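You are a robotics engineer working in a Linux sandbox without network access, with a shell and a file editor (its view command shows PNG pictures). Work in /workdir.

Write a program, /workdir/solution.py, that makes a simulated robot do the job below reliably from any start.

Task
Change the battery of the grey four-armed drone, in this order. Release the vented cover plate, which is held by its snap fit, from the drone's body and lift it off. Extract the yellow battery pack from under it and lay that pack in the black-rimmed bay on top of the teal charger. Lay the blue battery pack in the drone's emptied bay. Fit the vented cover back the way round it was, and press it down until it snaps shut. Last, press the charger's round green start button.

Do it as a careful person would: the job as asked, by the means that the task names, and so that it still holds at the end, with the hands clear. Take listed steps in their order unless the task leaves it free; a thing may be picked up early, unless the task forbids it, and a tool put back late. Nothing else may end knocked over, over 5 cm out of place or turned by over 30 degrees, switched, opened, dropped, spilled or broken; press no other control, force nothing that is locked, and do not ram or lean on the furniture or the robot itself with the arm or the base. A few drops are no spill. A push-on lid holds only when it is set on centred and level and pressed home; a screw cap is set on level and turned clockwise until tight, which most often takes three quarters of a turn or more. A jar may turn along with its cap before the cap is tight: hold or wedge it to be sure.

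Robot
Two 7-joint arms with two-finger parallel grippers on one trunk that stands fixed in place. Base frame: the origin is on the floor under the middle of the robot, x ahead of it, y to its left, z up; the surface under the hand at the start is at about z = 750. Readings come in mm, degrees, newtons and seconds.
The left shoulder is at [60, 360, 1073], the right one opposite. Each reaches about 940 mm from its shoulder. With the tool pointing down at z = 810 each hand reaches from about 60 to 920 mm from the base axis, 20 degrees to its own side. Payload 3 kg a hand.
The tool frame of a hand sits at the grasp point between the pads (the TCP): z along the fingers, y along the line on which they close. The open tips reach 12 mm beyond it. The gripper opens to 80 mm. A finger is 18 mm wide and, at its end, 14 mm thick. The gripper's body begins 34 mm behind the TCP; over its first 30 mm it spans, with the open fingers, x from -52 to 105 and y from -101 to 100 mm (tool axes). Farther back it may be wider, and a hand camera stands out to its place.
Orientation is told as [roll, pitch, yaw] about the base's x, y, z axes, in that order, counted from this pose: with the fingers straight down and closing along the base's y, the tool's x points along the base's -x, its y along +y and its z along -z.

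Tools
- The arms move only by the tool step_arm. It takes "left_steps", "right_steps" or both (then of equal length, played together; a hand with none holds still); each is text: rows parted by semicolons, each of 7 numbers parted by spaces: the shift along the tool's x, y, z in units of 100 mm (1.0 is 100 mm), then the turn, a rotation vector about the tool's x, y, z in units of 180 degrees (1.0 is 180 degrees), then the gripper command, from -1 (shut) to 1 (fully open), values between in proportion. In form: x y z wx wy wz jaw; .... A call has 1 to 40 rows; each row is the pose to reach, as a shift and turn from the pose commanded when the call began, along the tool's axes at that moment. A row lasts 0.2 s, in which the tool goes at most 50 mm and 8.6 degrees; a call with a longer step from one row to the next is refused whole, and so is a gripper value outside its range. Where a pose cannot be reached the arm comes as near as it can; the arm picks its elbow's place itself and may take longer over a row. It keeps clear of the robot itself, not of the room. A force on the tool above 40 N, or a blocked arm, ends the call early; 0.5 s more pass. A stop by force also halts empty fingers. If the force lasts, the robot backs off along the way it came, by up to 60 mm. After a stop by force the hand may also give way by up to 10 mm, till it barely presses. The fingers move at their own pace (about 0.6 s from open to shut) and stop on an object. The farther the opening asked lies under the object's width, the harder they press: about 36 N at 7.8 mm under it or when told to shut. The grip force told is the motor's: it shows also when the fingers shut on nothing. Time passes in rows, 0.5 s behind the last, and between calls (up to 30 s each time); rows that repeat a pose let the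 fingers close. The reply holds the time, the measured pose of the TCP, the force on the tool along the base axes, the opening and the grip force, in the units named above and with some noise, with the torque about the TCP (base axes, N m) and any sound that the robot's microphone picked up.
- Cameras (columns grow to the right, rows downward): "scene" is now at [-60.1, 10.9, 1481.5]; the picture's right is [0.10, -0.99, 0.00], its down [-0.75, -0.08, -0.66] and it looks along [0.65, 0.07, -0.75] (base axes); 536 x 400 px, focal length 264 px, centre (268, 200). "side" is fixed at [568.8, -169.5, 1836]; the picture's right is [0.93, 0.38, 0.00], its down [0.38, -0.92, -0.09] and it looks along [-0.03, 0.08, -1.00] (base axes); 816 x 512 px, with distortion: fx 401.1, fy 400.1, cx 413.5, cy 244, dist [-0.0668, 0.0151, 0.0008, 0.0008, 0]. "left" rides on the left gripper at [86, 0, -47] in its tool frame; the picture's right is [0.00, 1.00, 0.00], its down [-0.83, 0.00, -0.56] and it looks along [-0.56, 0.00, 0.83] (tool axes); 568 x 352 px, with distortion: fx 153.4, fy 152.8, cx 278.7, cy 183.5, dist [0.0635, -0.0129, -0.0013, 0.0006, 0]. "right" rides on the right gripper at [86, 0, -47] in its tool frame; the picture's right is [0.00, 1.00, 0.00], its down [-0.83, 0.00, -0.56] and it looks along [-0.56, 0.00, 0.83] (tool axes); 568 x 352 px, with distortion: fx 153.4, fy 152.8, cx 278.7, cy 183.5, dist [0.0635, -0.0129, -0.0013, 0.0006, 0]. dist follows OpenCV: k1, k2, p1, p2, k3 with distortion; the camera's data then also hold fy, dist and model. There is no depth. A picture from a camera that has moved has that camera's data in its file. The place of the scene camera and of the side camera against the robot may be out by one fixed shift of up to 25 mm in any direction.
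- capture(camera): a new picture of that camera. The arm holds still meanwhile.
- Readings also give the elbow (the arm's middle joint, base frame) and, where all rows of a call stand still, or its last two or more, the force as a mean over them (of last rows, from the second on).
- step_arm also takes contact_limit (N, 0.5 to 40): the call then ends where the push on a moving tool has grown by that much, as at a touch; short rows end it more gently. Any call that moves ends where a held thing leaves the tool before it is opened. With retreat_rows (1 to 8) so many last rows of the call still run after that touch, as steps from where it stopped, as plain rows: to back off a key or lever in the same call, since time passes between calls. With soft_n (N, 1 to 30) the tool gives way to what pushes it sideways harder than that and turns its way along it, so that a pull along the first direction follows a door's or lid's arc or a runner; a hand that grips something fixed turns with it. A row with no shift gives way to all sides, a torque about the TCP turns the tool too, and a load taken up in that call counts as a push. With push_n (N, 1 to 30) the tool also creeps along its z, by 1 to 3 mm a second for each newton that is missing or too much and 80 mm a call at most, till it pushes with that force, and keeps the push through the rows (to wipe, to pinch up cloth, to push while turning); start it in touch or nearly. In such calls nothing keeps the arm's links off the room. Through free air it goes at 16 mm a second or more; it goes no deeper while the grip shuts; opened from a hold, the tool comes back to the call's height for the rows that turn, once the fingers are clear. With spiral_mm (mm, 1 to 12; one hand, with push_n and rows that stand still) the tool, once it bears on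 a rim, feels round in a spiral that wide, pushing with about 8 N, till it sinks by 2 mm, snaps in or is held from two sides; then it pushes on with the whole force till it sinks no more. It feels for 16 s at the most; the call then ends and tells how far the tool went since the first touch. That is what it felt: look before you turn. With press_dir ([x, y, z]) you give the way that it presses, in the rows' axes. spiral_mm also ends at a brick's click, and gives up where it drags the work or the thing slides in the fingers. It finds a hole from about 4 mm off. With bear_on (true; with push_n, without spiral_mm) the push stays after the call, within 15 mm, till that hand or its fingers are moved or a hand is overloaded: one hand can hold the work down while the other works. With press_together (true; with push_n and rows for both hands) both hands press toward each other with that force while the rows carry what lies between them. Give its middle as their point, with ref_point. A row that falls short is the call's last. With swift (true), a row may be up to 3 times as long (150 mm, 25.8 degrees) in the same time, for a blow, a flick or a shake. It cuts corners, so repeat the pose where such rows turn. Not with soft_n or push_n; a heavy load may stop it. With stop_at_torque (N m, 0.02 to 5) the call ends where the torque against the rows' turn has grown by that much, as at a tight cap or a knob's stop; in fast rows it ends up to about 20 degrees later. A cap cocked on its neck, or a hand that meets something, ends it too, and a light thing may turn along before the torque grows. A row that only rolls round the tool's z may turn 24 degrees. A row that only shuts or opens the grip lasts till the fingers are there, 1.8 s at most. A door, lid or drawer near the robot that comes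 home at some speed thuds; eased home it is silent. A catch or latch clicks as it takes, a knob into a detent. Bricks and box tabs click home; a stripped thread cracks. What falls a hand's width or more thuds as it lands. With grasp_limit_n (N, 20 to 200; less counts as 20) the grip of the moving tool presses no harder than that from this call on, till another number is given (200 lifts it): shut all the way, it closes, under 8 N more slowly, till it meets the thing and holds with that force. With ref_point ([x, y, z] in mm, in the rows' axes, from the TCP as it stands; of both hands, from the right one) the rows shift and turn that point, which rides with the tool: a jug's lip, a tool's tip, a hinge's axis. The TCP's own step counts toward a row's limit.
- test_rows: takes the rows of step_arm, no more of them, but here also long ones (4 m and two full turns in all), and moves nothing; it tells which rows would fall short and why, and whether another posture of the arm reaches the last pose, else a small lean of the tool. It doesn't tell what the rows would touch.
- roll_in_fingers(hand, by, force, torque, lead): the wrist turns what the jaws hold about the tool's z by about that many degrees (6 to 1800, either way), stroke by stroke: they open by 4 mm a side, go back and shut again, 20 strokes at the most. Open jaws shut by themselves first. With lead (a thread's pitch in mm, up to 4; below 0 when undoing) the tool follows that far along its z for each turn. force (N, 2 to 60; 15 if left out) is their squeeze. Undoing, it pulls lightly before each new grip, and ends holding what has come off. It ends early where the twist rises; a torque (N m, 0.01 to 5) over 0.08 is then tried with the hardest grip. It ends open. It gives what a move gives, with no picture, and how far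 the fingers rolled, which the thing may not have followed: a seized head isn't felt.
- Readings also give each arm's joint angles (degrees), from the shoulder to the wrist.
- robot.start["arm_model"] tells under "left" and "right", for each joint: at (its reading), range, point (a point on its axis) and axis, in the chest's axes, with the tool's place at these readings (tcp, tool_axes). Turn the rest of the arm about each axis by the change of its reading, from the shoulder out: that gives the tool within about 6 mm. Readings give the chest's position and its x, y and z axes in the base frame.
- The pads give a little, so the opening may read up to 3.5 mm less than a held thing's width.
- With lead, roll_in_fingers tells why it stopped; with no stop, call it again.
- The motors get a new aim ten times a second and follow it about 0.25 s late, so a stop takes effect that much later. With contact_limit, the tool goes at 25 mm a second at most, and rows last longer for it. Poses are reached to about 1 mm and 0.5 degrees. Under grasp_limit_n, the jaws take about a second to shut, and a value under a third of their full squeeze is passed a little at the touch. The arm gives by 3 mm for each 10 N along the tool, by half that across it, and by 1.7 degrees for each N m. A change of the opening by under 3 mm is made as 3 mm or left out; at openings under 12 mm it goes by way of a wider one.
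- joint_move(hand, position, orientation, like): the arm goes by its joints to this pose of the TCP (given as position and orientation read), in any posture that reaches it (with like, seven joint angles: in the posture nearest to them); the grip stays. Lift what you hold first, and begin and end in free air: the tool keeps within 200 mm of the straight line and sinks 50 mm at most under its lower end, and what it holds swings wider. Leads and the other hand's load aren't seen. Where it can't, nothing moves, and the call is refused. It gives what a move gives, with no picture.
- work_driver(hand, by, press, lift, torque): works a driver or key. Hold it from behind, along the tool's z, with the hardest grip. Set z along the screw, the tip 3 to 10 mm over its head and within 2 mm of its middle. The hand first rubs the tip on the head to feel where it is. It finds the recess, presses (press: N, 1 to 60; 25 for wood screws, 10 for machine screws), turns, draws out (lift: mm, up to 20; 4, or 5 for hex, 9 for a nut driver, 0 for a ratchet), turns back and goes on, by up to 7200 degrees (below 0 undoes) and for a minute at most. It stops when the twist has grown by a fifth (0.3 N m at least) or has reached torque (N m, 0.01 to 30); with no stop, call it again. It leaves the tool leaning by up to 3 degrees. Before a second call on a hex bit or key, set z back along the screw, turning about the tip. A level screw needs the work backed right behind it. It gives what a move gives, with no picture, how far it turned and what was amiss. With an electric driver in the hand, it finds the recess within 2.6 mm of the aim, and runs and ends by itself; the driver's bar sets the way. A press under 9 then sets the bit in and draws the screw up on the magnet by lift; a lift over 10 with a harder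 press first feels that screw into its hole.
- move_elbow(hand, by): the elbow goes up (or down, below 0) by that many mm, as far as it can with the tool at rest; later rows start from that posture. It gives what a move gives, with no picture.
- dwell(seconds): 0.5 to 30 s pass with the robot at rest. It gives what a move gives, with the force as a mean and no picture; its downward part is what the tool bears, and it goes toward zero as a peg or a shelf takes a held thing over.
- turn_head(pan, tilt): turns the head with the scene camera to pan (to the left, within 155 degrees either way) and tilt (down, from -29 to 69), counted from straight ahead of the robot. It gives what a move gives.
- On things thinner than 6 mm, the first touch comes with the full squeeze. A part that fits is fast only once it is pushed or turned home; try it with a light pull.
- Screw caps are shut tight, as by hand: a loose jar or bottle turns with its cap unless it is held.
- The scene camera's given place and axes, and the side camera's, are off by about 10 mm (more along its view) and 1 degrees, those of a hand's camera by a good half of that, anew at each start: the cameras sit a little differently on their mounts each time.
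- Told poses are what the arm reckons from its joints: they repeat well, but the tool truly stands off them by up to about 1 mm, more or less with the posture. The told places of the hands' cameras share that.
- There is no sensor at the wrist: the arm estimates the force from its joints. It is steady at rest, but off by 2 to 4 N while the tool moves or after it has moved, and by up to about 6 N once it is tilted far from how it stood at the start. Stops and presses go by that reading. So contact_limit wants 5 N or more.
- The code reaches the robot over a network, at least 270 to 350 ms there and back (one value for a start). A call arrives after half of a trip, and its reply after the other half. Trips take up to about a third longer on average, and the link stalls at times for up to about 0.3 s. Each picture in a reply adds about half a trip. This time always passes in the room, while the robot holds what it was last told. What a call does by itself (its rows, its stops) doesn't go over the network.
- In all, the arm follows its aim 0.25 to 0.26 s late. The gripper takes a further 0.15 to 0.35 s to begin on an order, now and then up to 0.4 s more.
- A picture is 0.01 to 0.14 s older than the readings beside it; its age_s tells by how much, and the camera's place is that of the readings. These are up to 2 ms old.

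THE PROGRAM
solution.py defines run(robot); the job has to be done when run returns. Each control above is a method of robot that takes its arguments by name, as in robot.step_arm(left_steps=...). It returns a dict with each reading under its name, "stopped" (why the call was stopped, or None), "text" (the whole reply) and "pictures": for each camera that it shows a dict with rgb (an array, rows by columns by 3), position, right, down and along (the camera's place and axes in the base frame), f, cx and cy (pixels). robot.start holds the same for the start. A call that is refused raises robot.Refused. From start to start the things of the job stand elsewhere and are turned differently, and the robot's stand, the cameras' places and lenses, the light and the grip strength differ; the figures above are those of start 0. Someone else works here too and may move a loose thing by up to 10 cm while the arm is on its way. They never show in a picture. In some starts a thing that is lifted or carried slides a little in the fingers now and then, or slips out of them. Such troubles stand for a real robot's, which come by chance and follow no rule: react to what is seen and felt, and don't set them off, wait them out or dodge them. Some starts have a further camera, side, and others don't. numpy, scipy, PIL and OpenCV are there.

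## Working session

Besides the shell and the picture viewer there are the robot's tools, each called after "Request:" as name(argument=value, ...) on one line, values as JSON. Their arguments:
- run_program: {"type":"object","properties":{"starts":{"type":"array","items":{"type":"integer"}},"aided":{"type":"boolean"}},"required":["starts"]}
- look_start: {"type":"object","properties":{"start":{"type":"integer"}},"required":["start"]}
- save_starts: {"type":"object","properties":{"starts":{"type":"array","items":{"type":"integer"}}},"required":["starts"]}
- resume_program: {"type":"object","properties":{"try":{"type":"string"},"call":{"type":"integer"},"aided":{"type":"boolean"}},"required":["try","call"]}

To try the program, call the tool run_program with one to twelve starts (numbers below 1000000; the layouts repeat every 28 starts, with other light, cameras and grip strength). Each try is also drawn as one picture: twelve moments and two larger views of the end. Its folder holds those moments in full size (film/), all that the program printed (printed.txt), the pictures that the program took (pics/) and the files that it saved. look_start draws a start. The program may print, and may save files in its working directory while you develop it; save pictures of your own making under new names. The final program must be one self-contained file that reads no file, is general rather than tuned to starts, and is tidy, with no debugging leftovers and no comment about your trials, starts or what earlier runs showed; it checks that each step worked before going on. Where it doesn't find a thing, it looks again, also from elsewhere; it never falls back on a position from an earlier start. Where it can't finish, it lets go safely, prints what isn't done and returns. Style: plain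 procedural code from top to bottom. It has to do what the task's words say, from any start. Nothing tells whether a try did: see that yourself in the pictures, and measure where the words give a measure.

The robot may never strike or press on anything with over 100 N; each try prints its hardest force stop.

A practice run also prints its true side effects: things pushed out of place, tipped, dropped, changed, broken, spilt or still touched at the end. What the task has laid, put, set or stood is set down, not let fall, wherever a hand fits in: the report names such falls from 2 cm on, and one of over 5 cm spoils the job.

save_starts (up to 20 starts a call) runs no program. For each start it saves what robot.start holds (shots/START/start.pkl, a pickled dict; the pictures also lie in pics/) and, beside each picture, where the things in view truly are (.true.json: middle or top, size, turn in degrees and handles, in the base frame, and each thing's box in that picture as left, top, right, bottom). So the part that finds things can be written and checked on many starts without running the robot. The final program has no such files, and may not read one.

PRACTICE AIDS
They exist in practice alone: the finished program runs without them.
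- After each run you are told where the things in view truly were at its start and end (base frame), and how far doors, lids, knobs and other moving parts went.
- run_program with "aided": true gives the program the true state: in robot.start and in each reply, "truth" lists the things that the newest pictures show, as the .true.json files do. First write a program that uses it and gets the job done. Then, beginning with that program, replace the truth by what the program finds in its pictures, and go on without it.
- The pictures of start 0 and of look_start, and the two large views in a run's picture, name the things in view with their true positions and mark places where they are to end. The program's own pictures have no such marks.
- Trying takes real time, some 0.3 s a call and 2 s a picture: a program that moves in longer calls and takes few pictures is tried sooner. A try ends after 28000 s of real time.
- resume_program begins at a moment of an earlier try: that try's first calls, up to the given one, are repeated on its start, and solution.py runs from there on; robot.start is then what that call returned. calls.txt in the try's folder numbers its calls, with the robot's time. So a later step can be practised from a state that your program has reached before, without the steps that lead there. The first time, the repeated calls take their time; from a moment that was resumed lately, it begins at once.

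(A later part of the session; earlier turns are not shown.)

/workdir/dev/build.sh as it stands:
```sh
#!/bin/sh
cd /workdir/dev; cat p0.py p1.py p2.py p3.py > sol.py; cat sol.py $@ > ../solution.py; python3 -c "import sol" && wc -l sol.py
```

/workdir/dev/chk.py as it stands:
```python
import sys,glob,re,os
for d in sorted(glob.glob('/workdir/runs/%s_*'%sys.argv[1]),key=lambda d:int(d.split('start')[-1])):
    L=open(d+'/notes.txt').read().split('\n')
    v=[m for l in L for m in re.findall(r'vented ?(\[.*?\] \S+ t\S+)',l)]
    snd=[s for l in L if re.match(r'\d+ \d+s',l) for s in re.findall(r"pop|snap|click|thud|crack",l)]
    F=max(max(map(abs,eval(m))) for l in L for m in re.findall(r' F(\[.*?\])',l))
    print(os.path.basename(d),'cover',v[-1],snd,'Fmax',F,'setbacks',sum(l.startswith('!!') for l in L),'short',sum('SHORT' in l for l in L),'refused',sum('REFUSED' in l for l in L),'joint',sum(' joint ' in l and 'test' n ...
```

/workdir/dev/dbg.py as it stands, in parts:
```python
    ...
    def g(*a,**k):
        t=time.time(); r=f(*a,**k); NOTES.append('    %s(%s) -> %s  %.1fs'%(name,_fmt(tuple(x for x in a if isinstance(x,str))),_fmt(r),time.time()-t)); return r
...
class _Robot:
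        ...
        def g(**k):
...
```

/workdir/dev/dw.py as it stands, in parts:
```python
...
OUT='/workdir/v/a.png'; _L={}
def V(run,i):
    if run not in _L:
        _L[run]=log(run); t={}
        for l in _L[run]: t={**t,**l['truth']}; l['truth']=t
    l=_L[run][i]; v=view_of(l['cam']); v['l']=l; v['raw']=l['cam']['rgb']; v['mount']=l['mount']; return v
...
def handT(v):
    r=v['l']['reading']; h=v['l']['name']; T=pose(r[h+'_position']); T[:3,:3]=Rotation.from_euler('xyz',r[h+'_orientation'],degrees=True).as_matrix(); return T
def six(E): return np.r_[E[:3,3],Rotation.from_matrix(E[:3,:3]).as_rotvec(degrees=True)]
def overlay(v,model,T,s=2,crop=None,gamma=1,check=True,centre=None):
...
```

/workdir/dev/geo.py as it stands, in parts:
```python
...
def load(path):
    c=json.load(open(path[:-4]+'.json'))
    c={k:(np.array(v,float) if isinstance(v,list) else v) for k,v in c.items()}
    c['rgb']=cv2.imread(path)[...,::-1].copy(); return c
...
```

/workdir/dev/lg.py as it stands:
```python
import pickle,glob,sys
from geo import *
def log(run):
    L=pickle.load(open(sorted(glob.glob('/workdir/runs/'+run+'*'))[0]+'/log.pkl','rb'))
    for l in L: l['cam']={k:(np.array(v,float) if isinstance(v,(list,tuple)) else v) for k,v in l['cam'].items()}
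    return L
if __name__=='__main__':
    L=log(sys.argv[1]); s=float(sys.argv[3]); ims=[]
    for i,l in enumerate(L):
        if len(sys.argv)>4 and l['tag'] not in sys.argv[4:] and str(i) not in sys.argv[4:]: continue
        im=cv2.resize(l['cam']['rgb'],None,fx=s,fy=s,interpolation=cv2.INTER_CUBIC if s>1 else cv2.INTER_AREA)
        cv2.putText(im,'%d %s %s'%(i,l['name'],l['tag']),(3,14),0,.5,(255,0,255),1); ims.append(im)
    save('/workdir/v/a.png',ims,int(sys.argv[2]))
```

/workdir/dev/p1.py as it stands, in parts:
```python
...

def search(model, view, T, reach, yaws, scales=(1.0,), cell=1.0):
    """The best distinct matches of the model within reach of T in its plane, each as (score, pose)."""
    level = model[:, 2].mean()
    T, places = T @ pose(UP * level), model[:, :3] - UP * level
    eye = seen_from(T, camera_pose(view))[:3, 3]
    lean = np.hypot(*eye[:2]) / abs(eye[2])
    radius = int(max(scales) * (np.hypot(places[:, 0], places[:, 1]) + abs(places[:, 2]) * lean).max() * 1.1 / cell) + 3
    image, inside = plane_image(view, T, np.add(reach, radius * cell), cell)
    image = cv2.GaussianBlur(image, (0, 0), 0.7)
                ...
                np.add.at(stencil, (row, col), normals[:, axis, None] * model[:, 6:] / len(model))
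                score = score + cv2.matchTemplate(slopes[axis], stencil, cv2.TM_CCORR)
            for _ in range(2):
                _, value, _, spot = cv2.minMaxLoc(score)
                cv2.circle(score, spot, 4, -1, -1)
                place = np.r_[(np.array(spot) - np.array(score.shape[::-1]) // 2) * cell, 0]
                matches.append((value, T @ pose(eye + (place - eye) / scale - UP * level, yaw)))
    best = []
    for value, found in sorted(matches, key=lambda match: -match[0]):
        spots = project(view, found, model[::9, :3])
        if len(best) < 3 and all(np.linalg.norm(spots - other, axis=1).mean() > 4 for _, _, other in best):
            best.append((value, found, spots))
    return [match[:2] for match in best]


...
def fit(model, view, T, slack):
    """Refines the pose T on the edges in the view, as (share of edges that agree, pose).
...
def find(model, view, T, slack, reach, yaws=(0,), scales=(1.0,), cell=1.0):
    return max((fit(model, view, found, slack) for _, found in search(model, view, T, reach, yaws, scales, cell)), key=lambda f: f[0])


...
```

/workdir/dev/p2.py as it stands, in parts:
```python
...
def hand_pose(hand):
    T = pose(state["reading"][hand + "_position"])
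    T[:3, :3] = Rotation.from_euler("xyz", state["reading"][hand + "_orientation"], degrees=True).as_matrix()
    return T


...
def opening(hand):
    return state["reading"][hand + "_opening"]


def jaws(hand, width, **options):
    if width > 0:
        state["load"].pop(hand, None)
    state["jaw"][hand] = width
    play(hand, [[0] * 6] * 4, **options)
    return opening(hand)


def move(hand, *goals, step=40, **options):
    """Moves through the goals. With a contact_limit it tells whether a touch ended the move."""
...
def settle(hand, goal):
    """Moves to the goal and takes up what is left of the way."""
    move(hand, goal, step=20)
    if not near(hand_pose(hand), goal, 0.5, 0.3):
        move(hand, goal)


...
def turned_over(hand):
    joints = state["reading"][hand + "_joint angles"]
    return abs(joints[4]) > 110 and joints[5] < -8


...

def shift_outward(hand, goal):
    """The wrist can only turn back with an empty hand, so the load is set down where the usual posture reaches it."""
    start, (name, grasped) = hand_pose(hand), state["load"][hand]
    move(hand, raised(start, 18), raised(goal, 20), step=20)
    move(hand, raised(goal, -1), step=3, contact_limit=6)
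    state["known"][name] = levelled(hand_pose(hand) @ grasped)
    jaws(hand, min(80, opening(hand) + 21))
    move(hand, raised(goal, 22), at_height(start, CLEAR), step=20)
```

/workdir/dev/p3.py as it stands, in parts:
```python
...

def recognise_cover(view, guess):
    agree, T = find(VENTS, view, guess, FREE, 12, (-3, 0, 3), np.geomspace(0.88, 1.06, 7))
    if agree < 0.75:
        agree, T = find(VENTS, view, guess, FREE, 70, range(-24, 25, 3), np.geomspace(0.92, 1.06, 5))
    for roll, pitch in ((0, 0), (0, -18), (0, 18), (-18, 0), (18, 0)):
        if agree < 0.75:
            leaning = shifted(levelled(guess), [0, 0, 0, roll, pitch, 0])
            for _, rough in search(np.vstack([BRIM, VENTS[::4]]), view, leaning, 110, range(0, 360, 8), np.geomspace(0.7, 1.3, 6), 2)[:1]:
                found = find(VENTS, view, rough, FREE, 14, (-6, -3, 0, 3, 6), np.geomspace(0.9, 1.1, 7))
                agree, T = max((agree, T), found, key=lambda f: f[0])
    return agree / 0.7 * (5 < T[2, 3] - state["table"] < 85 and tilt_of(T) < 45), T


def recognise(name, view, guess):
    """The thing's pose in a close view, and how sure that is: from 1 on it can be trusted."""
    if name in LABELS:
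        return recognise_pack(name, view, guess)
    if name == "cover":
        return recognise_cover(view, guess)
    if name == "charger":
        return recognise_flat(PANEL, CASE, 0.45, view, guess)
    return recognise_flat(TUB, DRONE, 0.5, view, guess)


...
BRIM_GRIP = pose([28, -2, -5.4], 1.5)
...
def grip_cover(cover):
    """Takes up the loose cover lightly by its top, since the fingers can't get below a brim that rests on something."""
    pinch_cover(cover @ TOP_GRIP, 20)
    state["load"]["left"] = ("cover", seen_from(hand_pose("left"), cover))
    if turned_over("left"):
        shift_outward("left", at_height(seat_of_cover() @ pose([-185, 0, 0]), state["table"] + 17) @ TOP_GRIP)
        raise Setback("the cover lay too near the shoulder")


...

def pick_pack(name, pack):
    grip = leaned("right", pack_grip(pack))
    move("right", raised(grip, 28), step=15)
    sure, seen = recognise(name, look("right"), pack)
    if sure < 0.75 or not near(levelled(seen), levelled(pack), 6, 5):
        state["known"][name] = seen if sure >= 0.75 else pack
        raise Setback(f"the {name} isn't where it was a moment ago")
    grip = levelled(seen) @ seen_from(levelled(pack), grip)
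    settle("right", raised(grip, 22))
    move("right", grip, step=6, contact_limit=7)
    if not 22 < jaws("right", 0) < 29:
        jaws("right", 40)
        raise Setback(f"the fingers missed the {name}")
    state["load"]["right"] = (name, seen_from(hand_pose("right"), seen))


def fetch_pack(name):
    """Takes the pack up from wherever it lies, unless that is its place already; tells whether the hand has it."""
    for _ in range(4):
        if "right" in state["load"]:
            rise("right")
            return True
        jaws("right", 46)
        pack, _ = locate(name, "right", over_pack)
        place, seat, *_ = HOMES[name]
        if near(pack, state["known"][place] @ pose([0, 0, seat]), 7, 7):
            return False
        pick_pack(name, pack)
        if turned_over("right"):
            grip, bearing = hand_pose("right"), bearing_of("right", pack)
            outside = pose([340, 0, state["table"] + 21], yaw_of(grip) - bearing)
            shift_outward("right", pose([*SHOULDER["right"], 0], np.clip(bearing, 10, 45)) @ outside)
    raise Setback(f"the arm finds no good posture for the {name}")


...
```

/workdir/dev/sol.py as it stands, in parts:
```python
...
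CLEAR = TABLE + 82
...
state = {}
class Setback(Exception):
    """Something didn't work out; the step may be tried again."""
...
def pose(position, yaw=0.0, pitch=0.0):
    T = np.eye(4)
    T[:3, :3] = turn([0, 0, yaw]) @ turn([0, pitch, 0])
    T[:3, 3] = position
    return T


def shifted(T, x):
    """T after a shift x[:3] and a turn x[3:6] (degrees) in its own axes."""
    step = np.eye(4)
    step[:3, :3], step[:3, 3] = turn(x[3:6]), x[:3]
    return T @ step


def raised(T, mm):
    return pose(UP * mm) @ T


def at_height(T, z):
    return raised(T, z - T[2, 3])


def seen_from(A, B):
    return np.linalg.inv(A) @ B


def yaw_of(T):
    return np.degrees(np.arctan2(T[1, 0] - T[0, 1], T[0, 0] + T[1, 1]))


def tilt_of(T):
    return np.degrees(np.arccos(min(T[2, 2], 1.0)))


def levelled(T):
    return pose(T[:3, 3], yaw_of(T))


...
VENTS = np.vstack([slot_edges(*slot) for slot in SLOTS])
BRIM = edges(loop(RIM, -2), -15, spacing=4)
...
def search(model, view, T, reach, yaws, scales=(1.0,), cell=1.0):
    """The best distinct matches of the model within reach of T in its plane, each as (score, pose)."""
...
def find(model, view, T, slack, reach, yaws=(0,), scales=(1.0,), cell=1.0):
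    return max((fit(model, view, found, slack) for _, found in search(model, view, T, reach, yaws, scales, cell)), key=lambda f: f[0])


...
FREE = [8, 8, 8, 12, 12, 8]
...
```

```bash
cd /workdir; python3 dev/chk.py 041; python3 dev/c.py 041 65 "== lay the yellow" 48 | cut -c1-130; python3 dev/c.py 041 65 "== lay the yellow" 400 | tail -14| cut -c1-130
```

```text
041_start59 cover [368, 169, 797] -89 t0 ['pop', 'snap', 'click'] Fmax 11.2 setbacks 0 short 0 refused 0 joint 3
041_start60 cover [418, 120, 797] -89 t0 ['pop', 'snap', 'click'] Fmax 4.6 setbacks 0 short 0 refused 0 joint 3
041_start61 cover [368, 170, 797] -89 t0 ['pop', 'snap', 'click'] Fmax 4.1 setbacks 1 short 0 refused 0 joint 1
041_start62 cover [369, 170, 797] -89 t0 ['pop', 'snap', 'click'] Fmax 3.3 setbacks 0 short 0 refused 0 joint 3
041_start63 cover [369, 170, 797] -89 t0 ['pop', 'snap', 'click'] Fmax 6.7 setbacks 1 short 0 refused 0 joint 1
041_start64 cover [419, 221, 797] -90 t0 ['pop', 'snap', 'click'] Fmax 3.5 setbacks 0 short 0 refused 0 joint 1
041_start65 cover [384, 395, 804] -91 t0 ['pop', 'snap', 'pop'] Fmax 3.6 setbacks 8 short 0 refused 0 joint 0
041_start66 cover [369, 170, 797] -90 t0 ['pop', 'snap', 'click'] Fmax 4.8 setbacks 0 short 0 refused 0 joint 1
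041_start67 cover [369, 169, 797] -89 t0 ['pop', 'snap', 'click'] Fmax 10.8 setbacks 2 short 0 refused 0 joint 5
041_start68 cover [419, 171, 797] -90 t0 ['pop', 'snap', 'pop', 'snap', 'click'] Fmax 8.9 setbacks 0 short 0 refused 0 joint 1
041_start69 cover [368, 116, 797] -92 t0 ['pop', 'snap', 'click'] Fmax 9.1 setbacks 7 short 0 refused 2 joint 12
041_start70 cover [419, 121, 797] -90 t0 ['pop', 'snap', 'click'] Fmax 6.5 setbacks 0 short 0 refused 0 joint 1
== lay the yellow pack in the charger @55
56 R 436 -151 872.7|0 -0 100  o45.9  
58 R 365 169 839.4|0 0 78  o45.9  
59 right #11 y[363,169,790] -90 t0 b[466,-80,760] 8 t0 d[363,169,753] -102 t v[384,395,804] -90 t0
 (yellow pack) -> 1.27 [364.6 168.6 799.7 0. -0. -90.2] 0.4s
61 R 364 169 840.3|-0 0 90  o45.9  
62 right #12
 (yellow pack) -> 1.41 [364.5 168.4 799.7 0. -0. -90.1] 0.3s
63 R 364 168 829.3|-0 0 90  o45.9  
64 right #13
 (yellow pack) -> 1.42 [364.7 168.5 799.7 -0. -0. -90.3] 0.4s
65 R 364 168 822.9|0 0 89  o45.9  
66 R 364 168 799.7|0 0 90  o45.9  
67 R 365 168 800.0|-0 0 90  o25.5  
68 R 366 168 832.1|-0 0 90  o25.5  
70 R 403 -137 831.4|0 -0 90  o0.0  held thing left the tool; t
!! the yellow pack slipped out of the fingers
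== lay the yellow pack in the charger @70
71 R 403 -137 831.3|0 -0 90  o46.2  
73 right #14 y[396,-84,760] -90 t0
 (yellow pack) -> 1.38 [396.9 -85.6 769.7 -0. -0. -90.1] 1.2s
75 R 397 -85 832.6|0 0 90  o46.2  
76 right #15
 (yellow pack) -> 1.38 [396.8 -85. 769.7 -0. -0. -89.9] 0.3s
77 R 396 -85 798.1|-0 0 90  o46.2  
78 right #16
 (yellow pack) -> 1.44 [396.9 -85.1 769.7 -0. -0. -90.2] 0.3s
79 R 398 -85 793.4|0 -0 90  o46.2  
80 R 396 -85 793.2|0 -0 90  o46.2  
81 R 397 -85 781.9|-0 -0 90  o46.2  force on the tool changed b
82 R 397 -85 782.2|-0 -0 90  o0.0  
83 R 397 -85 782.2|-0 -0 90  o40.0  
!! the fingers missed the yellow pack
== lay the yellow pack in the charger @83
84 R 397 -85 782.2|-0 -0 90  o45.9  
85 R 397 -86 831.6|-0 -0 90  o45.9  
87 right #17 b[465,-80,760] 8 t0 v[384,395,804] -91 t0
 (yellow pack) -> 1.38 [397.1 -84.9 769.7 -0. -0. -89.9] 0.3s
88 R 397 -84 799.4|0 0 90  o45.9  
89 right #18
 (yellow pack) -> 1.47 [397.3 -84.7 769.7 -0. -0. -90.1] 0.4s
90 R 397 -85 792.2|-0 0 90  o45.9  
91 R 398 -84 793.5|0 0 90  o45.9  
92 R 397 -85 782.3|-0 0 90  o45.9  force on the tool changed b
93 R 397 -85 782.4|-0 0 90  o0.0  
94 R 397 -85 782.4|-0 0 90  o40.0  
!! the fingers missed the yellow pack
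== lay the yellow pack in the charger @94
 (yellow pack) -> 1.46 [410.8 -84.9 769.7 -0. -0. -87.4] 0.4s
144 R 411 -86 792.8|0 -0 92  o45.9  
145 R 411 -85 793.0|0 0 92  o45.9  
146 R 411 -85 782.4|0 -0 93  o45.9  force on the tool changed b
147 R 411 -85 782.5|0 -0 93  o0.0  
148 R 411 -85 782.5|0 -0 93  o40.0  
!! the fingers missed the yellow pack
149 R 411 -85 782.5|0 -0 93  o52.1  
150 R 411 -85 861.4|0 -0 92  o52.1  
151 L 373 366 831.8|-0 -0 -101  o69.2  
153 L 356 142 832.2|-0 -0 -101  o69.2  
154 L 358 143 799.8|-0 -0 -101  o69.2  snap force on the tool chang
155 L 357 143 800.0|-0 0 -101  o80.1  pop
156 L 356 143 862.7|-0 0 -100  o80.1  
```

```bash
cd /workdir; python3 dev/c.py 041 69 "== snap" 600 | grep -v "^[0-9]* [LR] .*o[0-9.]*  $" | cut -c1-130 | awk 'NR<=150'
```

```text
== snap the cover back on @124
128 right #23 y[811,-394,790] -90 t0 b[363,118,763] -103 t0 d[364,119,753] -102 t v[382,337,797] -91 t22
 (drone) -> 1.72 [ 362.8 118.6 803.6 -0. -0. -102.9] 0.8s
135 L 356 91 833.1|0 -0 -101  o38.4  held thing left the tool; t
!! the cover slipped out of the fingers
== snap the cover back on @136
140 left #24 b[363,115,763] -105 t0 d[363,116,753] -104 t v[383,110,795] -98 t1
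 (cover) -> 0.00 [ 357. 53.9 740.2 -2.2 2.2 -108.4] 21.4s
141 scene #25
 spot(cover) -> [474. 235. 775. 0. 0. 50.] 0.9s
144 left #26
 (cover) -> 0.35 [635. 294.4 798.9 17.2 2.6 -45.5] 19.8s
147 left #27
 spot(cover) -> [468. 1. 775. 0. 0. 90.] 0.8s
148 test left : row 29 (row 29: the arm would meet the other arm; short by 8.0 mm and 5.0 degrees; another posture of the arm reac
152 left #28
 (cover) -> 0.42 [537.8 32.9 774.6 3.3 1.2 94.7] 22.2s
153 scene #29
 spot(cover) -> [ 429. 127. 775. 0. 0. -110.] 1.0s
156 left #30
 (cover) -> 0.00 [ 367.1 38.5 754. 11.7 3.9 -111.7] 19.2s
159 left #31
 spot(cover) -> [ 378. 94. 775. 0. 0. -115.] 0.9s
162 left #32
 (cover) -> 0.00 [328.5 49.5 739.9 -5.5 -11.9 68.4] 23.5s
163 scene #33
 spot(cover) -> [504. 211. 775. 0. 0. 45.] 1.3s
166 left #34
 (cover) -> 0.00 [603.5 249.5 741.7 1.3 18.9 46.5] 20.4s
!! the cover is nowhere to be seen
== snap the cover back on @166
170 left #35
 (cover) -> 0.00 [ 356.3 50.6 738.5 -0.6 -2. -109.7] 22.4s
171 scene #36
 spot(cover) -> [468. 235. 775. 0. 0. 50.] 1.3s
174 left #37
 (cover) -> 0.35 [618.6 287. 799.4 15.9 8.7 -73.5] 28.6s
177 left #38
 spot(cover) -> [468. 4. 775. 0. 0. 90.] 1.1s
178 test left : row 29 (row 29: the arm would meet the other arm; short by 6.0 mm and 3.0 degrees; another posture of the arm reac
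182 left #39
 (cover) -> 0.36 [538.3 0.9 775.6 1. 2.2 93.8] 22.0s
183 scene #40
 spot(cover) -> [ 429. 127. 775. 0. 0. -110.] 0.9s
186 left #41
 (cover) -> 0.00 [ 367.6 44. 750.9 9.5 -0.1 -111.4] 19.5s
189 left #42
 spot(cover) -> [ 378. 94. 775. 0. 0. -115.] 0.8s
192 left #43
 (cover) -> 0.00 [ 467.7 -123.3 685.8 -37.1 7.2 160.6] 12.2s
193 scene #44
 spot(cover) -> [501. 217. 775. 0. 0. 45.] 0.9s
196 left #45
 (cover) -> 0.44 [564.9 203.4 776. -1.9 0.7 20.9] 17.9s
!! the cover is nowhere to be seen
== snap the cover back on @196
200 left #46
 (cover) -> 0.00 [ 356.6 49.5 738.1 0.4 -1.6 -109.5] 17.5s
201 scene #47
 spot(cover) -> [468. 235. 775. 0. 0. 50.] 0.8s
204 left #48
 (cover) -> 0.34 [603.6 281. 797.8 14.5 8.1 -73.6] 18.7s
207 left #49
 spot(cover) -> [468. 4. 775. 0. 0. 90.] 0.9s
208 test left : row 29 (row 29: the arm would meet the other arm; short by 6.0 mm and 3.0 degrees; another posture of the arm reac
212 left #50
 (cover) -> 0.34 [541. 37.6 770.6 3.1 -0.5 96.1] 19.3s
213 scene #51
 spot(cover) -> [ 429. 127. 775. 0. 0. -110.] 1.0s
216 left #52
 (cover) -> 1.33 [ 379.2 110.4 804.3 0.8 -0. -109.9] 6.9s
219 left #53
 (cover) -> 1.40 [ 378.9 110.5 804.4 0.7 -0. -109.8] 0.4s
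225 L 364 127 833.9|-0 -0 -100  o52.1  held thing left the tool; t
!! the cover slipped out of the fingers
== snap the cover back on @226
230 left #54 v[377,152,795] -89 t0
 (cover) -> 0.00 [332. 70.4 739. 1.7 -0.7 -99.7] 18.7s
231 scene #55
 spot(cover) -> [501. 274. 775. 0. 0. 50.] 0.8s
234 left #56
 (cover) -> 0.37 [504. 360.4 771.7 -1. -0.5 24.9] 21.9s
237 left #57
 spot(cover) -> [468. 1. 775. 0. 0. 90.] 1.3s
238 test left : row 25, 29 (row 25: joint 7 at its end (1 is at the shoulder); short by 0.0 mm and 3.0 degrees; another posture of
242 left #58
 (cover) -> 0.41 [541.1 48.6 769.8 0.6 2.2 94.2] 22.1s
243 scene #59
 spot(cover) -> [ 423. 172. 775. 0. 0. -100.] 1.1s
246 left #60
 (cover) -> 0.00 [509.9 46.5 705.3 35.8 -9.9 14.1] 23.3s
249 left #61
 spot(cover) -> [357. 100. 775. 0. 0. 80.] 1.3s
252 left #62
 (cover) -> 0.00 [ 383.4 256. 754.8 -3. 17.9 -100.5] 24.0s
253 scene #63
 spot(cover) -> [459. 151. 775. 0. 0. 45.] 1.3s
259 left #64
 (cover) -> 0.74 [ 371.5 168.8 804.9 0. 0.5 -101.2] 25.9s
262 left #65
 (cover) -> 0.40 [593.7 242.4 781.7 -7.3 -15.8 64.3] 22.7s
!! the cover is nowhere to be seen
== snap the cover back on @262
266 left #66
 (cover) -> 0.00 [320.8 88.8 739.1 0.2 -3.2 79.3] 20.5s
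267 scene #67
 spot(cover) -> [477. 319. 775. 0. 0. 50.] 0.9s
270 left #68
 (cover) -> 0.37 [445.6 380.1 780.3 0.8 1.2 57.5] 21.3s
273 left #69
 spot(cover) -> [465. 1. 775. 0. 0. 90.] 1.1s
274 test left : row 29 (row 29: the arm would meet the other arm; short by 8.0 mm and 5.0 degrees; another posture of the arm reac
278 left #70
 (cover) -> 0.34 [407.5 52.7 782.1 0.5 1.4 105.8] 21.9s
279 scene #71
 spot(cover) -> [ 423. 172. 775. 0. 0. -100.] 1.2s
282 left #72
 (cover) -> 0.00 [498.8 54.4 709.7 35.3 -13.3 19.3] 14.8s
285 left #73
 spot(cover) -> [357. 100. 775. 0. 0. 80.] 1.3s
288 left #74
 (cover) -> 0.49 [ 382.4 255.6 755.1 -2.3 16.7 -100.6] 20.1s
289 scene #75
 spot(cover) -> [468. 148. 775. 0. 0. 50.] 1.2s
295 left #76
 (cover) -> 0.45 [593.1 219.5 778.9 -9.1 -16.1 76.8] 19.2s
!! the cover is nowhere to be seen
== snap the cover back on @295
299 left #77
 (cover) -> 0.00 [ 342. 88. 740.1 -11.3 -0.3 -100.4] 21.6s
300 scene #78
 spot(cover) -> [471. 313. 775. 0. 0. 50.] 1.0s
303 left #79
 (cover) -> 0.41 [445.4 383.8 777.4 2.1 -0.6 55.8] 20.5s
306 left #80
 spot(cover) -> [468. 4. 775. 0. 0. 90.] 1.2s
307 test left : row 29 (row 29: the arm would meet the other arm; short by 6.0 mm and 3.0 degrees; another posture of the arm reac
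311 left #81
 (cover) -> 0.37 [544.3 33.2 766. -4.6 1.1 95.1] 27.5s
312 scene #82
 spot(cover) -> [ 423. 172. 775. 0. 0. -100.] 1.0s
315 left #83
 (cover) -> 0.00 [ 317. 111.8 739.4 -1.4 0.2 -101.9] 20.5s
318 left #84
 spot(cover) -> [ 465. -224. 775. 0. 0. 85.] 1.0s
319 test left : row 23, 24, 25, 26, 27, 28, 29, 30, 31, 32 (row 23: the arm would meet the other arm; short by 7.0 mm and 4.0 degr
321 REFUSED joint_move it found no way there; nothing moved
322 REFUSED joint_move it found no way there; nothing moved
323 scene #85
 spot(cover) -> [ 423. 172. 775. 0. 0. -100.] 1.0s
```

```bash
cd /workdir/dev; cat > /tmp/q6.py <<'E'
import sys; sys.path.insert(0,'/workdir/dev')
from dw import *
ims=[overlay(V('041_start69',i),None,None,1) for i in (24,30,54,60)]
cv2.imwrite(OUT,np.vstack([np.hstack(ims[:2]),np.hstack(ims[2:])])[...,::-1])
E
python3 /tmp/q6.py; python3 c.py 041 69 "== snap" 16; python3 c.py 041 69 "^219 " 16; cat res.py; cat x5.py
```

```text
== snap the cover back on @124
125 L 371 316 829.0|0 -0 -101  o54.4  
127 R 368 143 845.3|-0 0 77  o33.4  
128 right #23 y[811,-394,790] -90 t0 b[363,118,763] -103 t0 d[364,119,753] -102 t v[382,337,797] -91 t22
 (drone) -> 1.72 [ 362.8 118.6 803.6 -0. -0. -102.9] 0.8s
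130 R 435 -201 872.9|0 -0 100  o33.4  
131 L 371 233 831.9|-0 0 -101  o54.4  
132 L 370 196 832.6|0 0 -100  o54.4  
133 L 367 161 833.0|0 0 -101  o54.4  
134 L 364 127 833.5|0 -0 -100  o54.4  
135 L 356 91 833.1|0 -0 -101  o38.4  held thing left the tool; t
136 L 356 92 832.8|0 -0 -101  o0.0  
!! the cover slipped out of the fingers
== snap the cover back on @136
137 L 356 92 832.8|0 -0 -101  o79.6  
139 L 363 126 831.8|0 -0 -101  o79.6  
219 left #53 y[811,-394,790] -90 t0 b[363,115,763] -105 t0 d[363,116,753] -104 t v[383,110,795] -98 t1
 (cover) -> 1.40 [ 378.9 110.5 804.4 0.7 -0. -109.8] 0.4s
220 L 367 84 825.1|1 0 -109  o79.6  
221 L 368 85 824.5|1 0 -108  o79.6  
222 L 368 84 809.9|1 0 -108  o79.6  
223 L 367 85 810.3|1 0 -108  o58.8  
224 L 367 84 833.9|1 -0 -108  o57.1  
225 L 364 127 833.9|-0 -0 -100  o52.1  held thing left the tool; t
226 L 364 127 834.0|-0 -0 -100  o11.5  
!! the cover slipped out of the fingers
== snap the cover back on @226
227 L 364 127 834.0|-0 -0 -100  o79.8  
229 L 370 162 831.2|-0 -0 -101  o79.8  
230 left #54 v[377,152,795] -89 t0
 (cover) -> 0.00 [332. 70.4 739. 1.7 -0.7 -99.7] 18.7s
231 scene #55
"""res.py run call [exp.py]: builds a solution that resumes with the state saved at that step"""
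import pickle,glob,sys,base64,os
S=pickle.load(open(glob.glob('/workdir/runs/'+sys.argv[1])[0]+'/snap.pkl','rb')); print(sorted(S))
call=int(sys.argv[2])
notes=open('/workdir/runs/'+sys.argv[1]+'/notes.txt').read().split('\n')
words=[l[3:].rsplit(' @',1)[0] for l in notes if l.startswith('== ') and l.endswith('@%d'%call)][-1]
src='''
_SAVED=pickle.loads(__import__('base64').b64decode(%r)); COUNT[0]=%d; _WORDS=%r
def tr(tag):
    r=state['robot'].capture(camera='left'); t={x['name']:x for x in r.get('truth',[])}; R=state['reading']
    print(tag,'L',R['left_position'][2],R['left_force'],R['left_opening'],'R',R['right_position'][2],R['right_force'],R['right_opening'],state['sounds'],(R['stopped'] or '')[:16],'|',*[(t[n]['tilt'],t[n]['foot_top_z']) for n in ('drone frame','vented cover') if n in t])
def experiment():
    work(STEPS[[w for w,_ in STEPS].index(_WORDS):])
def _run(robot):
    state.update(_SAVED,robot=robot,reading=robot.start); experiment()
'''%(base64.b64encode(S[call]),call,words)
open('/workdir/dev/_res.py','w').write(src)
os.system('/workdir/dev/build.sh dbg.py _res.py '+' '.join(sys.argv[3:]))
def experiment():
    work(STEPS[5:6])
```

View /workdir/v/a.png

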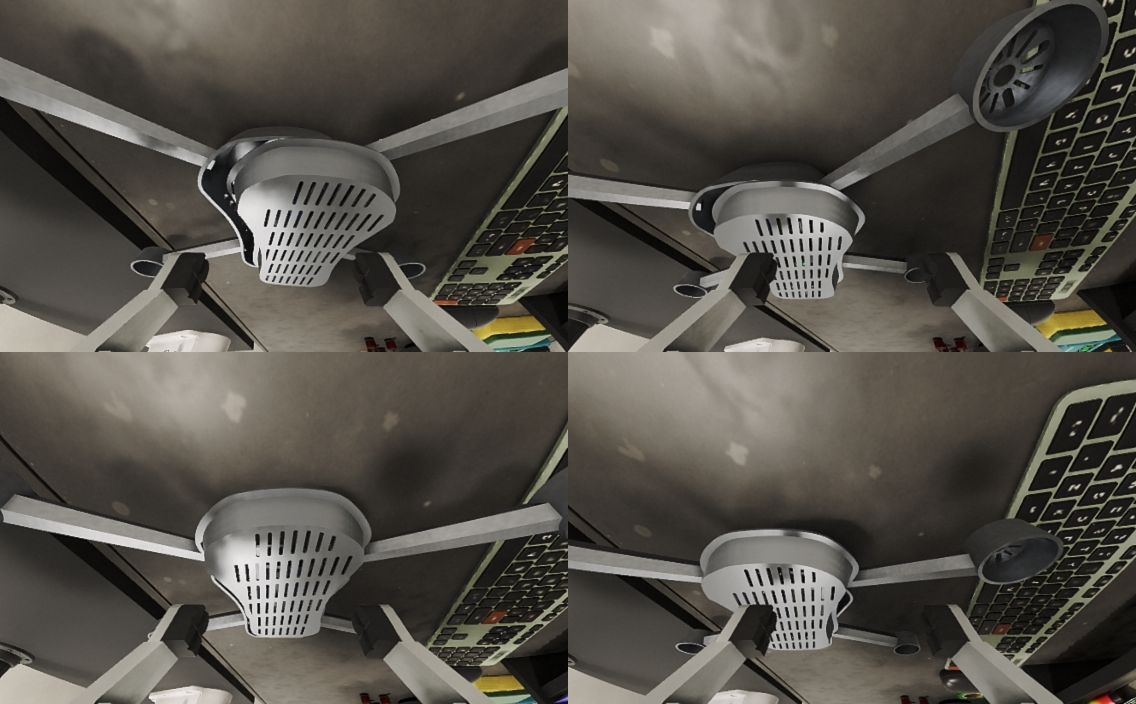

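```bash
cd /workdir/dev; cat > /tmp/mkset.py <<'E'
import sys; sys.path.insert(0,'/workdir/dev')
from dw import *
import os,re,dw
S=[]
for d in sorted(glob.glob('/workdir/runs/0[2-9]*_start*')):
    run=os.path.basename(d)
    if not os.path.exists(d+'/notes.txt') or not os.path.exists(d+'/log.pkl'): continue
    L=open(d+'/notes.txt').read().split('\n'); i=None; seen=set()
    for l in L:
        m=re.search(r'capture \w+ #(\d+)',l)
        if m: i=int(m.group(1))
        if 'recognise(cover' not in l: continue
        try: v=V(run,i)
        except Exception: break
        t=v['l']['truth'].get('vented cover'); b=v['l']['truth'].get('drone battery bay')
        if t is None or b is None or v['l']['name']!='left': continue
        c=np.array(t['centre'])
        if np.hypot(*(c[:2]-np.array(b['top'][:2])-[4,1]))<4 and t['tilt']<2: continue
        H=handT(v); g=at_height(levelled(H)@pose([35,0,0])@np.linalg.inv(BRIM_GRIP),770)
        dy=(yaw_of(g)+12-t['yaw']+180)%360-180
        if np.hypot(*(g[:2,3]-c[:2]))>100 or abs(dy)>60: continue
        key=tuple(np.round(g[:2,3]/12))+tuple(c)
        if key in seen: continue
        seen.add(key); S.append((run,i,g,c,t['yaw'],t['tilt'],{k:v[k] for k in v if k not in('l',)},np.array(b['top']),b['yaw']))
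    dw._L.pop(run,None)
pickle.dump(S,open('/tmp/coverset.pkl','wb')); print(len(S))
for s in S: print(s[0],s[1],s[3],s[4],s[5],six(s[2])[[0,1,5]])
E
python3 /tmp/mkset.py | cut -c1-110
```

```text
47
020_start1 8 [418. 170. 795.] -91.0 0 [ 406.86  133.93 -103.1 ]
026_start3 11 [379. 256. 784.] -94.0 23 [ 369.69  271.46 -102.1 ]
026_start3 12 [379. 256. 784.] -94.0 23 [ 365.64  224.49 -105.5 ]
026_start3 13 [379. 255. 784.] -95.0 23 [ 366.19  224.28 -105.9 ]
026_start3 14 [379. 256. 785.] -97.0 24 [ 364.84  224.27 -106.3 ]
026_start3 15 [380. 257. 785.] -100.0 24 [ 364.11  224.75 -108.  ]
029_start3 11 [390. 254. 785.] -125.0 25 [ 368.49  252.46 -102.1 ]
029_start3 12 [390. 254. 785.] -125.0 25 [ 362.18  232.91 -135.3 ]
031_start28 31 [387. 369. 758.] -42.0 180 [461.79 371.05 -35.2 ]
031_start28 32 [387. 369. 758.] -42.0 180 [434.47 349.54 -23.9 ]
031_start28 33 [387. 369. 758.] -42.0 180 [431.97 354.14 -23.1 ]
031_start33 25 [364. 333. 758.] -86.0 0 [ 367.22  252.84 -102.6 ]
031_start33 26 [364. 333. 758.] -86.0 0 [355.73 296.08 -97.9 ]
035_start29 0 [454. 353. 758.] -89.0 0 [ 443.73  316.88 -101.  ]
035_start29 2 [453. 352. 758.] -90.0 0 [ 442.95  316.37 -101.6 ]
035_start29 4 [453. 353. 758.] -91.0 0 [ 441.7   316.36 -102.  ]
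035_start29 11 [452. 354. 758.] -94.0 0 [ 440.18  316.89 -105.2 ]
035_start29 13 [450. 354. 758.] -94.0 0 [ 437.1   318.77 -106.6 ]
035_start29 15 [450. 355. 758.] -94.0 0 [ 437.28  318.88 -106.  ]
037_start33 1 [381. 329. 758.] -84.0 0 [ 373.96  273.75 -102.3 ]
037_start33 2 [381. 329. 758.] -84.0 0 [ 374.45  357.65 -102.4 ]
037_start33 3 [381. 329. 758.] -84.0 0 [372.56 291.94 -96.1 ]
037_start33 4 [381. 331. 758.] -86.0 0 [373.37 292.52 -96.8 ]
038_start33 0 [389. 389. 758.] -87.0 0 [ 398.96  316.13 -103.1 ]
038_start33 1 [389. 389. 758.] -87.0 0 [ 351.06  304.53 -103.1 ]
038_start33 2 [389. 389. 758.] -87.0 0 [ 446.96  326.13 -103.1 ]
038_start33 3 [389. 389. 758.] -87.0 0 [427.17 365.64 -99.1 ]
038_start33 5 [389. 393. 758.] -88.0 0 [379.15 351.13 -99.3 ]
038_start33 7 [388. 393. 758.] -89.0 0 [ 379.01  355.4  -100.4 ]
038_start33 11 [387. 394. 758.] -90.0 0 [ 376.66  356.87 -101.5 ]
038_start33 13 [387. 395. 758.] -91.0 0 [ 376.58  357.74 -102.9 ]
038_start33 17 [386. 394. 758.] -93.0 0 [ 374.25  358.42 -103.9 ]
039_start42 30 [429. 210. 782.] -95.0 22 [ 423.85  193.67 -101.6 ]
039_start42 31 [429. 210. 782.] -95.0 22 [ 424.69  214.07 -106.7 ]
039_start46 11 [373. 169. 795.] -91.0 0 [ 369.71  169.16 -101.9 ]
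039_start46 12 [373. 169. 795.] -91.0 0 [ 363.41  146.76 -101.9 ]
039_start46 55 [392. 390. 758.] -95.0 0 [ 379.39  393.26 -102.1 ]
040_start50 26 [401. 183. 796.] -100.0 2 [ 415.59  170.68 -101.3 ]
040_start50 27 [401. 183. 796.] -100.0 2 [ 322.8   141.93 -111.1 ]
040_start50 28 [401. 183. 796.] -100.0 2 [ 347.66  179.23 -112.2 ]
041_start69 24 [383. 110. 795.] -98.0 1 [ 364.49  118.66 -102.1 ]
041_start69 30 [383. 110. 795.] -98.0 1 [ 428.54  126.74 -109.3 ]
041_start69 32 [383. 110. 795.] -98.0 1 [ 377.38   94.73 -115.1 ]
041_start69 53 [383. 110. 795.] -98.0 1 [ 378.92  111.83 -110.2 ]
041_start69 54 [377. 152. 795.] -89.0 0 [ 371.59  154.96 -102.1 ]
041_start69 60 [377. 152. 795.] -89.0 0 [ 422.96  171.91 -100.  ]
041_start69 97 [377. 152. 795.] -89.0 0 [406.13 138.15 -98.7 ]
```

```bash
cd /workdir/dev; cat > /tmp/tc.py <<'E'
import sys,time; sys.path.insert(0,'/workdir/dev')
from dw import *
import sol
S=pickle.load(open('/tmp/coverset.pkl','rb'))
def new(view,guess):
    agree, T = find(VENTS, view, guess, FREE, 12, (-3, 0, 3), np.geomspace(0.88, 1.06, 7))
    rests = [shifted(at_height(levelled(guess), state["table"] + z), [0, 0, 0, roll, pitch, 0]) for z, roll, pitch in RESTS]
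    st=0
    for k,rest in enumerate(rests):
        if agree < 0.75:
            found = find(VENTS, view, rest, FREE, 80, range(-32, 33, 4), np.geomspace(0.86, 1.12, 7))
            agree, T = max((agree, T), found, key=lambda f: f[0]); st=k+1
    for k,rest in enumerate(rests):
        if agree < 0.75:
            rough = search(np.vstack([BRIM, VENTS[::4]]), view, rest, 110, range(0, 360, 8), np.geomspace(0.85, 1.15, 3), 2)[0][1]
            found = find(VENTS, view, rough, FREE, 14, (-6, -3, 0, 3, 6), np.geomspace(0.9, 1.1, 7))
            agree, T = max((agree, T), found, key=lambda f: f[0]); st=k+11
    return agree / 0.7 * (5 < T[2, 3] - state["table"] < 85 and tilt_of(T) < 45), T, st
RESTS=[(54,0,0),(17,0,0),(40,0,-22),(40,0,22),(40,-20,0),(40,20,0)]
state.update(table=750.)
for run,i,g,c,yaw,tilt,v,b,by in S[int(sys.argv[1])::2]:
    t=time.time(); s,T,st=new(v,g); t=time.time()-t
    e=np.linalg.norm((T@pose([2.4,3.9,-7.5]))[:3,3]-c); dy=(yaw_of(T)+12-yaw+180)%360-180
    print(run,i,'tilt',tilt,'z',c[2],'sure %.2f st %d err %.1f dy %.1f t%.0f %.1fs'%(s,st,e,dy,tilt_of(T),t),'' if s>=1 and e<7 else '<<<',flush=True)
E
(python3 /tmp/tc.py 0 > /tmp/o0 & python3 /tmp/tc.py 1 > /tmp/o1; wait); cat /tmp/o0 /tmp/o1 | sort
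```

```text
020_start1 8 tilt 0 z 795.0 sure 1.35 st 1 err 5.9 dy -0.3 t0 4.8s 
026_start3 11 tilt 23 z 784.0 sure 1.39 st 3 err 4.9 dy 0.3 t23 11.7s 
026_start3 12 tilt 23 z 784.0 sure 1.35 st 1 err 4.9 dy 0.3 t24 3.5s 
026_start3 13 tilt 23 z 784.0 sure 1.18 st 6 err 7.5 dy 0.2 t24 22.9s <<<
026_start3 14 tilt 24 z 785.0 sure 1.37 st 1 err 4.6 dy 0.6 t24 3.3s 
026_start3 15 tilt 24 z 785.0 sure 1.33 st 1 err 4.6 dy 1.4 t24 4.0s 
029_start3 11 tilt 25 z 785.0 sure 1.35 st 3 err 5.1 dy 1.8 t25 9.1s 
029_start3 12 tilt 25 z 785.0 sure 1.13 st 1 err 8.0 dy 1.5 t24 3.8s <<<
031_start28 31 tilt 180 z 758.0 sure 0.00 st 16 err 29.6 dy 30.8 t9 39.9s <<<
031_start28 32 tilt 180 z 758.0 sure 0.00 st 16 err 29.6 dy 30.9 t7 43.6s <<<
031_start28 33 tilt 180 z 758.0 sure 0.00 st 16 err 28.1 dy 30.9 t8 36.3s <<<
031_start33 25 tilt 0 z 758.0 sure 1.13 st 2 err 5.6 dy 0.1 t1 8.6s 
031_start33 26 tilt 0 z 758.0 sure 1.41 st 2 err 5.4 dy 0.1 t0 7.5s 
035_start29 0 tilt 0 z 758.0 sure 1.41 st 2 err 5.5 dy -0.6 t0 6.0s 
035_start29 11 tilt 0 z 758.0 sure 1.41 st 2 err 5.3 dy -0.6 t0 5.0s 
035_start29 13 tilt 0 z 758.0 sure 1.41 st 2 err 5.2 dy -0.2 t0 5.5s 
035_start29 15 tilt 0 z 758.0 sure 1.41 st 2 err 5.3 dy -0.1 t0 5.0s 
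035_start29 2 tilt 0 z 758.0 sure 1.42 st 2 err 4.7 dy 0.2 t0 7.0s 
035_start29 4 tilt 0 z 758.0 sure 1.41 st 2 err 5.1 dy -0.1 t0 5.4s 
037_start33 1 tilt 0 z 758.0 sure 1.35 st 3 err 5.4 dy -0.4 t0 7.6s 
037_start33 2 tilt 0 z 758.0 sure 1.08 st 0 err 15.9 dy -1.0 t1 0.4s <<<
037_start33 3 tilt 0 z 758.0 sure 1.41 st 2 err 5.1 dy -0.6 t0 5.2s 
037_start33 4 tilt 0 z 758.0 sure 1.40 st 2 err 6.0 dy -0.0 t0 6.9s 
038_start33 0 tilt 0 z 758.0 sure 1.20 st 2 err 5.6 dy -0.1 t0 5.4s 
038_start33 1 tilt 0 z 758.0 sure 0.85 st 16 err 24.2 dy 0.1 t1 28.2s <<<
038_start33 11 tilt 0 z 758.0 sure 1.39 st 2 err 5.6 dy -0.8 t0 5.4s 
038_start33 13 tilt 0 z 758.0 sure 1.39 st 2 err 4.9 dy -0.6 t0 5.4s 
038_start33 17 tilt 0 z 758.0 sure 1.40 st 2 err 5.3 dy -0.0 t0 5.6s 
038_start33 2 tilt 0 z 758.0 sure 1.38 st 2 err 5.8 dy -0.1 t0 6.7s 
038_start33 3 tilt 0 z 758.0 sure 1.41 st 2 err 5.6 dy -0.2 t0 5.6s 
038_start33 5 tilt 0 z 758.0 sure 1.39 st 2 err 5.4 dy -0.3 t0 5.8s 
038_start33 7 tilt 0 z 758.0 sure 1.40 st 2 err 5.4 dy 0.0 t0 5.0s 
039_start42 30 tilt 22 z 782.0 sure 1.36 st 2 err 4.1 dy 0.3 t22 5.8s 
039_start42 31 tilt 22 z 782.0 sure 1.40 st 3 err 4.2 dy 0.3 t22 7.3s 
039_start46 11 tilt 0 z 795.0 sure 1.41 st 1 err 5.5 dy 0.4 t0 3.1s 
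039_start46 12 tilt 0 z 795.0 sure 1.38 st 1 err 5.4 dy 0.4 t0 2.6s 
039_start46 55 tilt 0 z 758.0 sure 1.42 st 0 err 5.3 dy -0.1 t0 0.4s 
040_start50 26 tilt 2 z 796.0 sure 1.33 st 1 err 4.6 dy -0.1 t2 2.8s 
040_start50 27 tilt 2 z 796.0 sure 1.34 st 1 err 4.7 dy -0.3 t2 3.0s 
040_start50 28 tilt 2 z 796.0 sure 1.39 st 1 err 4.1 dy -0.0 t2 3.1s 
041_start69 24 tilt 1 z 795.0 sure 1.39 st 1 err 3.6 dy 0.2 t1 3.0s 
041_start69 30 tilt 1 z 795.0 sure 1.33 st 1 err 3.9 dy 0.2 t1 3.7s 
041_start69 32 tilt 1 z 795.0 sure 1.36 st 1 err 3.6 dy 0.2 t1 2.9s 
041_start69 53 tilt 1 z 795.0 sure 1.40 st 1 err 3.9 dy 0.2 t1 3.8s 
041_start69 54 tilt 0 z 795.0 sure 1.39 st 1 err 4.3 dy 0.3 t0 3.2s 
041_start69 60 tilt 0 z 795.0 sure 1.26 st 1 err 4.1 dy 0.3 t0 3.8s 
041_start69 97 tilt 0 z 795.0 sure 1.17 st 1 err 8.3 dy 0.6 t0 4.7s <<<
```

```bash
cd /workdir/dev; python3 - <<'E'
s=open('p3.py').read()
old=s[s.index("def recognise_cover(view, guess):"):s.index("def recognise(name, view, guess):")]
new='''def recognise_cover(view, guess):
    """A loose cover may lie on the drone, on the table, or aslant between the two."""
    best = find(VENTS, view, guess, FREE, 12, (-3, 0, 3), np.geomspace(0.88, 1.06, 7))
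    rests = [shifted(at_height(levelled(guess), state["table"] + z), [0, 0, 0, roll, pitch, 0])
             for z, roll, pitch in ((54, 0, 0), (17, 0, 0), (40, 0, -22), (40, 0, 22), (40, -20, 0), (40, 20, 0))]
    for rest in rests:
        if best[0] < 0.88:
            best = max(best, find(VENTS, view, rest, FREE, 80, range(-32, 33, 4), np.geomspace(0.86, 1.12, 7)), key=first)
    for rest in rests:
        if best[0] < 0.75:
            rough = search(np.vstack([BRIM, VENTS[::4]]), view, rest, 110, range(0, 360, 8), (0.85, 1, 1.15), 2)[0][1]
            best = max(best, find(VENTS, view, rough, FREE, 14, (-6, -3, 0, 3, 6), np.geomspace(0.9, 1.1, 7)), key=first)
    agree, T = best
    return agree / 0.7 * (5 < T[2, 3] - state["table"] < 85 and tilt_of(T) < 45), T


'''
s=s.replace(old,new)
open('p3.py','w').write(s)
s=open('p1.py').read()
s=s.replace("""    return max((fit(model, view, found, slack) for _, found in search(model, view, T, reach, yaws, scales, cell)), key=lambda f: f[0])
""","""    return max((fit(model, view, found, slack) for _, found in search(model, view, T, reach, yaws, scales, cell)), key=first)
""").replace("key=lambda match: -match[0]):","key=first, reverse=True):")
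s=s.replace("def search(model, view, T, reach","def first(match):\n    return match[0]\n\n\ndef search(model, view, T, reach")
open('p1.py','w').write(s)
E
./build.sh dbg.py; sed -i 's/s,T,st=new(v,g)/st=0; s,T=recognise_cover(v,g)/; s/pose(\[2.4,3.9,-7.5\])/pose([-2.4,3.9,-7.5])/; s/e<7/e<4.5/' /tmp/tc.py; (python3 /tmp/tc.py 0 > /tmp/o0 & python3 /tmp/tc.py 1 > /tmp/o1; wait); cat /tmp/o0 /tmp/o1 | sort | grep '<<<'
```

```text
1065 sol.py
026_start3 13 tilt 23 z 784.0 sure 1.18 st 0 err 6.4 dy 0.2 t24 25.9s <<<
031_start28 31 tilt 180 z 758.0 sure 0.00 st 0 err 26.5 dy 30.8 t9 43.2s <<<
031_start28 32 tilt 180 z 758.0 sure 0.00 st 0 err 25.7 dy 30.9 t7 42.0s <<<
031_start28 33 tilt 180 z 758.0 sure 0.00 st 0 err 24.3 dy 30.9 t8 33.2s <<<
038_start33 1 tilt 0 z 758.0 sure 0.85 st 0 err 19.4 dy 0.1 t1 41.6s <<<
041_start69 97 tilt 0 z 795.0 sure 1.17 st 0 err 6.4 dy 0.6 t0 20.2s <<<
```

```bash
cd /workdir/dev; python3 - <<'E'
s=open('p2.py').read()
old=s[s.index("\n\n\ndef shift_outward"):]
new='''

def set_aside(hand, goal):
    """Sets the load down a short way off, for a better grip on it, and comes back."""
    start, (name, grasped) = hand_pose(hand), state["load"][hand]
    move(hand, raised(start, 18), raised(goal, 20), step=20)
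    move(hand, raised(goal, -1), step=3, contact_limit=6)
    state["known"][name] = levelled(hand_pose(hand) @ grasped)
    jaws(hand, min(80, opening(hand) + 21))
    move(hand, raised(goal, 22), at_height(start, CLEAR), step=20)


'''
s=s.replace(old,new)
open('p2.py','w').write(s)
s=open('p3.py').read()
s=s.replace("shift_outward","set_aside")
old=s[s.index("    grip = levelled(seen) @ seen_from(levelled(pack), grip)\n"):s.index("def fetch_pack")]
new='''    grip = levelled(seen) @ seen_from(levelled(pack), grip)
    along = straddle(name, grip)
    if not 22 < jaws("right", 0) < 29:
        jaws("right", 40)
        raise Setback(f"the fingers missed the {name}")
    state["load"]["right"] = (name, seen_from(hand_pose("right"), seen))
    if along:
        set_aside("right", grip @ pose([2.5 * along, 0, 0]))


'''
s=s.replace(old,new)
s=s.replace('''def pick_pack(name, pack):
''','''def straddle(name, grip):
    """Lowers the fingers round the pack, by an end if something lies close beside its middle; tells how far along."""
    for spread, along in ((46, 0), (33, 0), (33, 24), (33, -24)):
        if spread != state["jaw"]["right"]:
            jaws("right", spread)
        goal = grip @ pose([along, 0, 0])
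        settle("right", raised(goal, 22))
        move("right", goal, step=6, contact_limit=7)
        if hand_pose("right")[2, 3] < goal[2, 3] + 4.5:
            return along
        move("right", at_height(hand_pose("right"), goal[2, 3] + 22), step=10)
    raise Setback(f"there is no room for the fingers beside the {name}")


def pick_pack(name, pack):
''')
s=s.replace('''        if turned_over("right"):
            grip, bearing''','''        if "right" in state["load"] and turned_over("right"):
            grip, bearing''')
s=s.replace('''    """Takes the pack up from wherever it lies, unless that is its place already; tells whether the hand has it."""
    for _ in range(4):''','''    """Takes the pack up from wherever it lies, unless that is its place already; tells whether the hand has it.

    A turned-over wrist can only turn back empty, so it first sets the pack where the usual posture reaches it."""
    for _ in range(5):''')
open('p3.py','w').write(s)
E
./build.sh dbg.py; grep -n "set_aside" -B3 -A2 p3.py | head -60; grep -n "^== " ../runs/041_start65/notes.txt | head
```

```text
1083 sol.py
249-    pinch_cover(cover @ TOP_GRIP, 20)
250-    state["load"]["left"] = ("cover", seen_from(hand_pose("left"), cover))
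251-    if turned_over("left"):
252:        set_aside("left", at_height(seat_of_cover() @ pose([-185, 0, 0]), state["table"] + 17) @ TOP_GRIP)
253-        raise Setback("the cover lay too near the shoulder")
254-
--
369-        raise Setback(f"the fingers missed the {name}")
370-    state["load"]["right"] = (name, seen_from(hand_pose("right"), seen))
371-    if along:
372:        set_aside("right", grip @ pose([2.5 * along, 0, 0]))
373-
374-
--
389-        if "right" in state["load"] and turned_over("right"):
390-            grip, bearing = hand_pose("right"), bearing_of("right", pack)
391-            outside = pose([340, 0, state["table"] + 21], yaw_of(grip) - bearing)
392:            set_aside("right", pose([*SHOULDER["right"], 0], np.clip(bearing, 10, 45)) @ outside)
393-    raise Setback(f"the arm finds no good posture for the {name}")
394-
1:== find the charger @0
5:== find the drone @3
27:== release the cover and lift it off @31
51:== lay the yellow pack in the charger @55
68:== lay the yellow pack in the charger @70
84:== lay the yellow pack in the charger @83
98:== lay the yellow pack in the charger @94
111:== lay the yellow pack in the charger @104
125:== lay the yellow pack in the charger @115
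139:== lay the yellow pack in the charger @126
```

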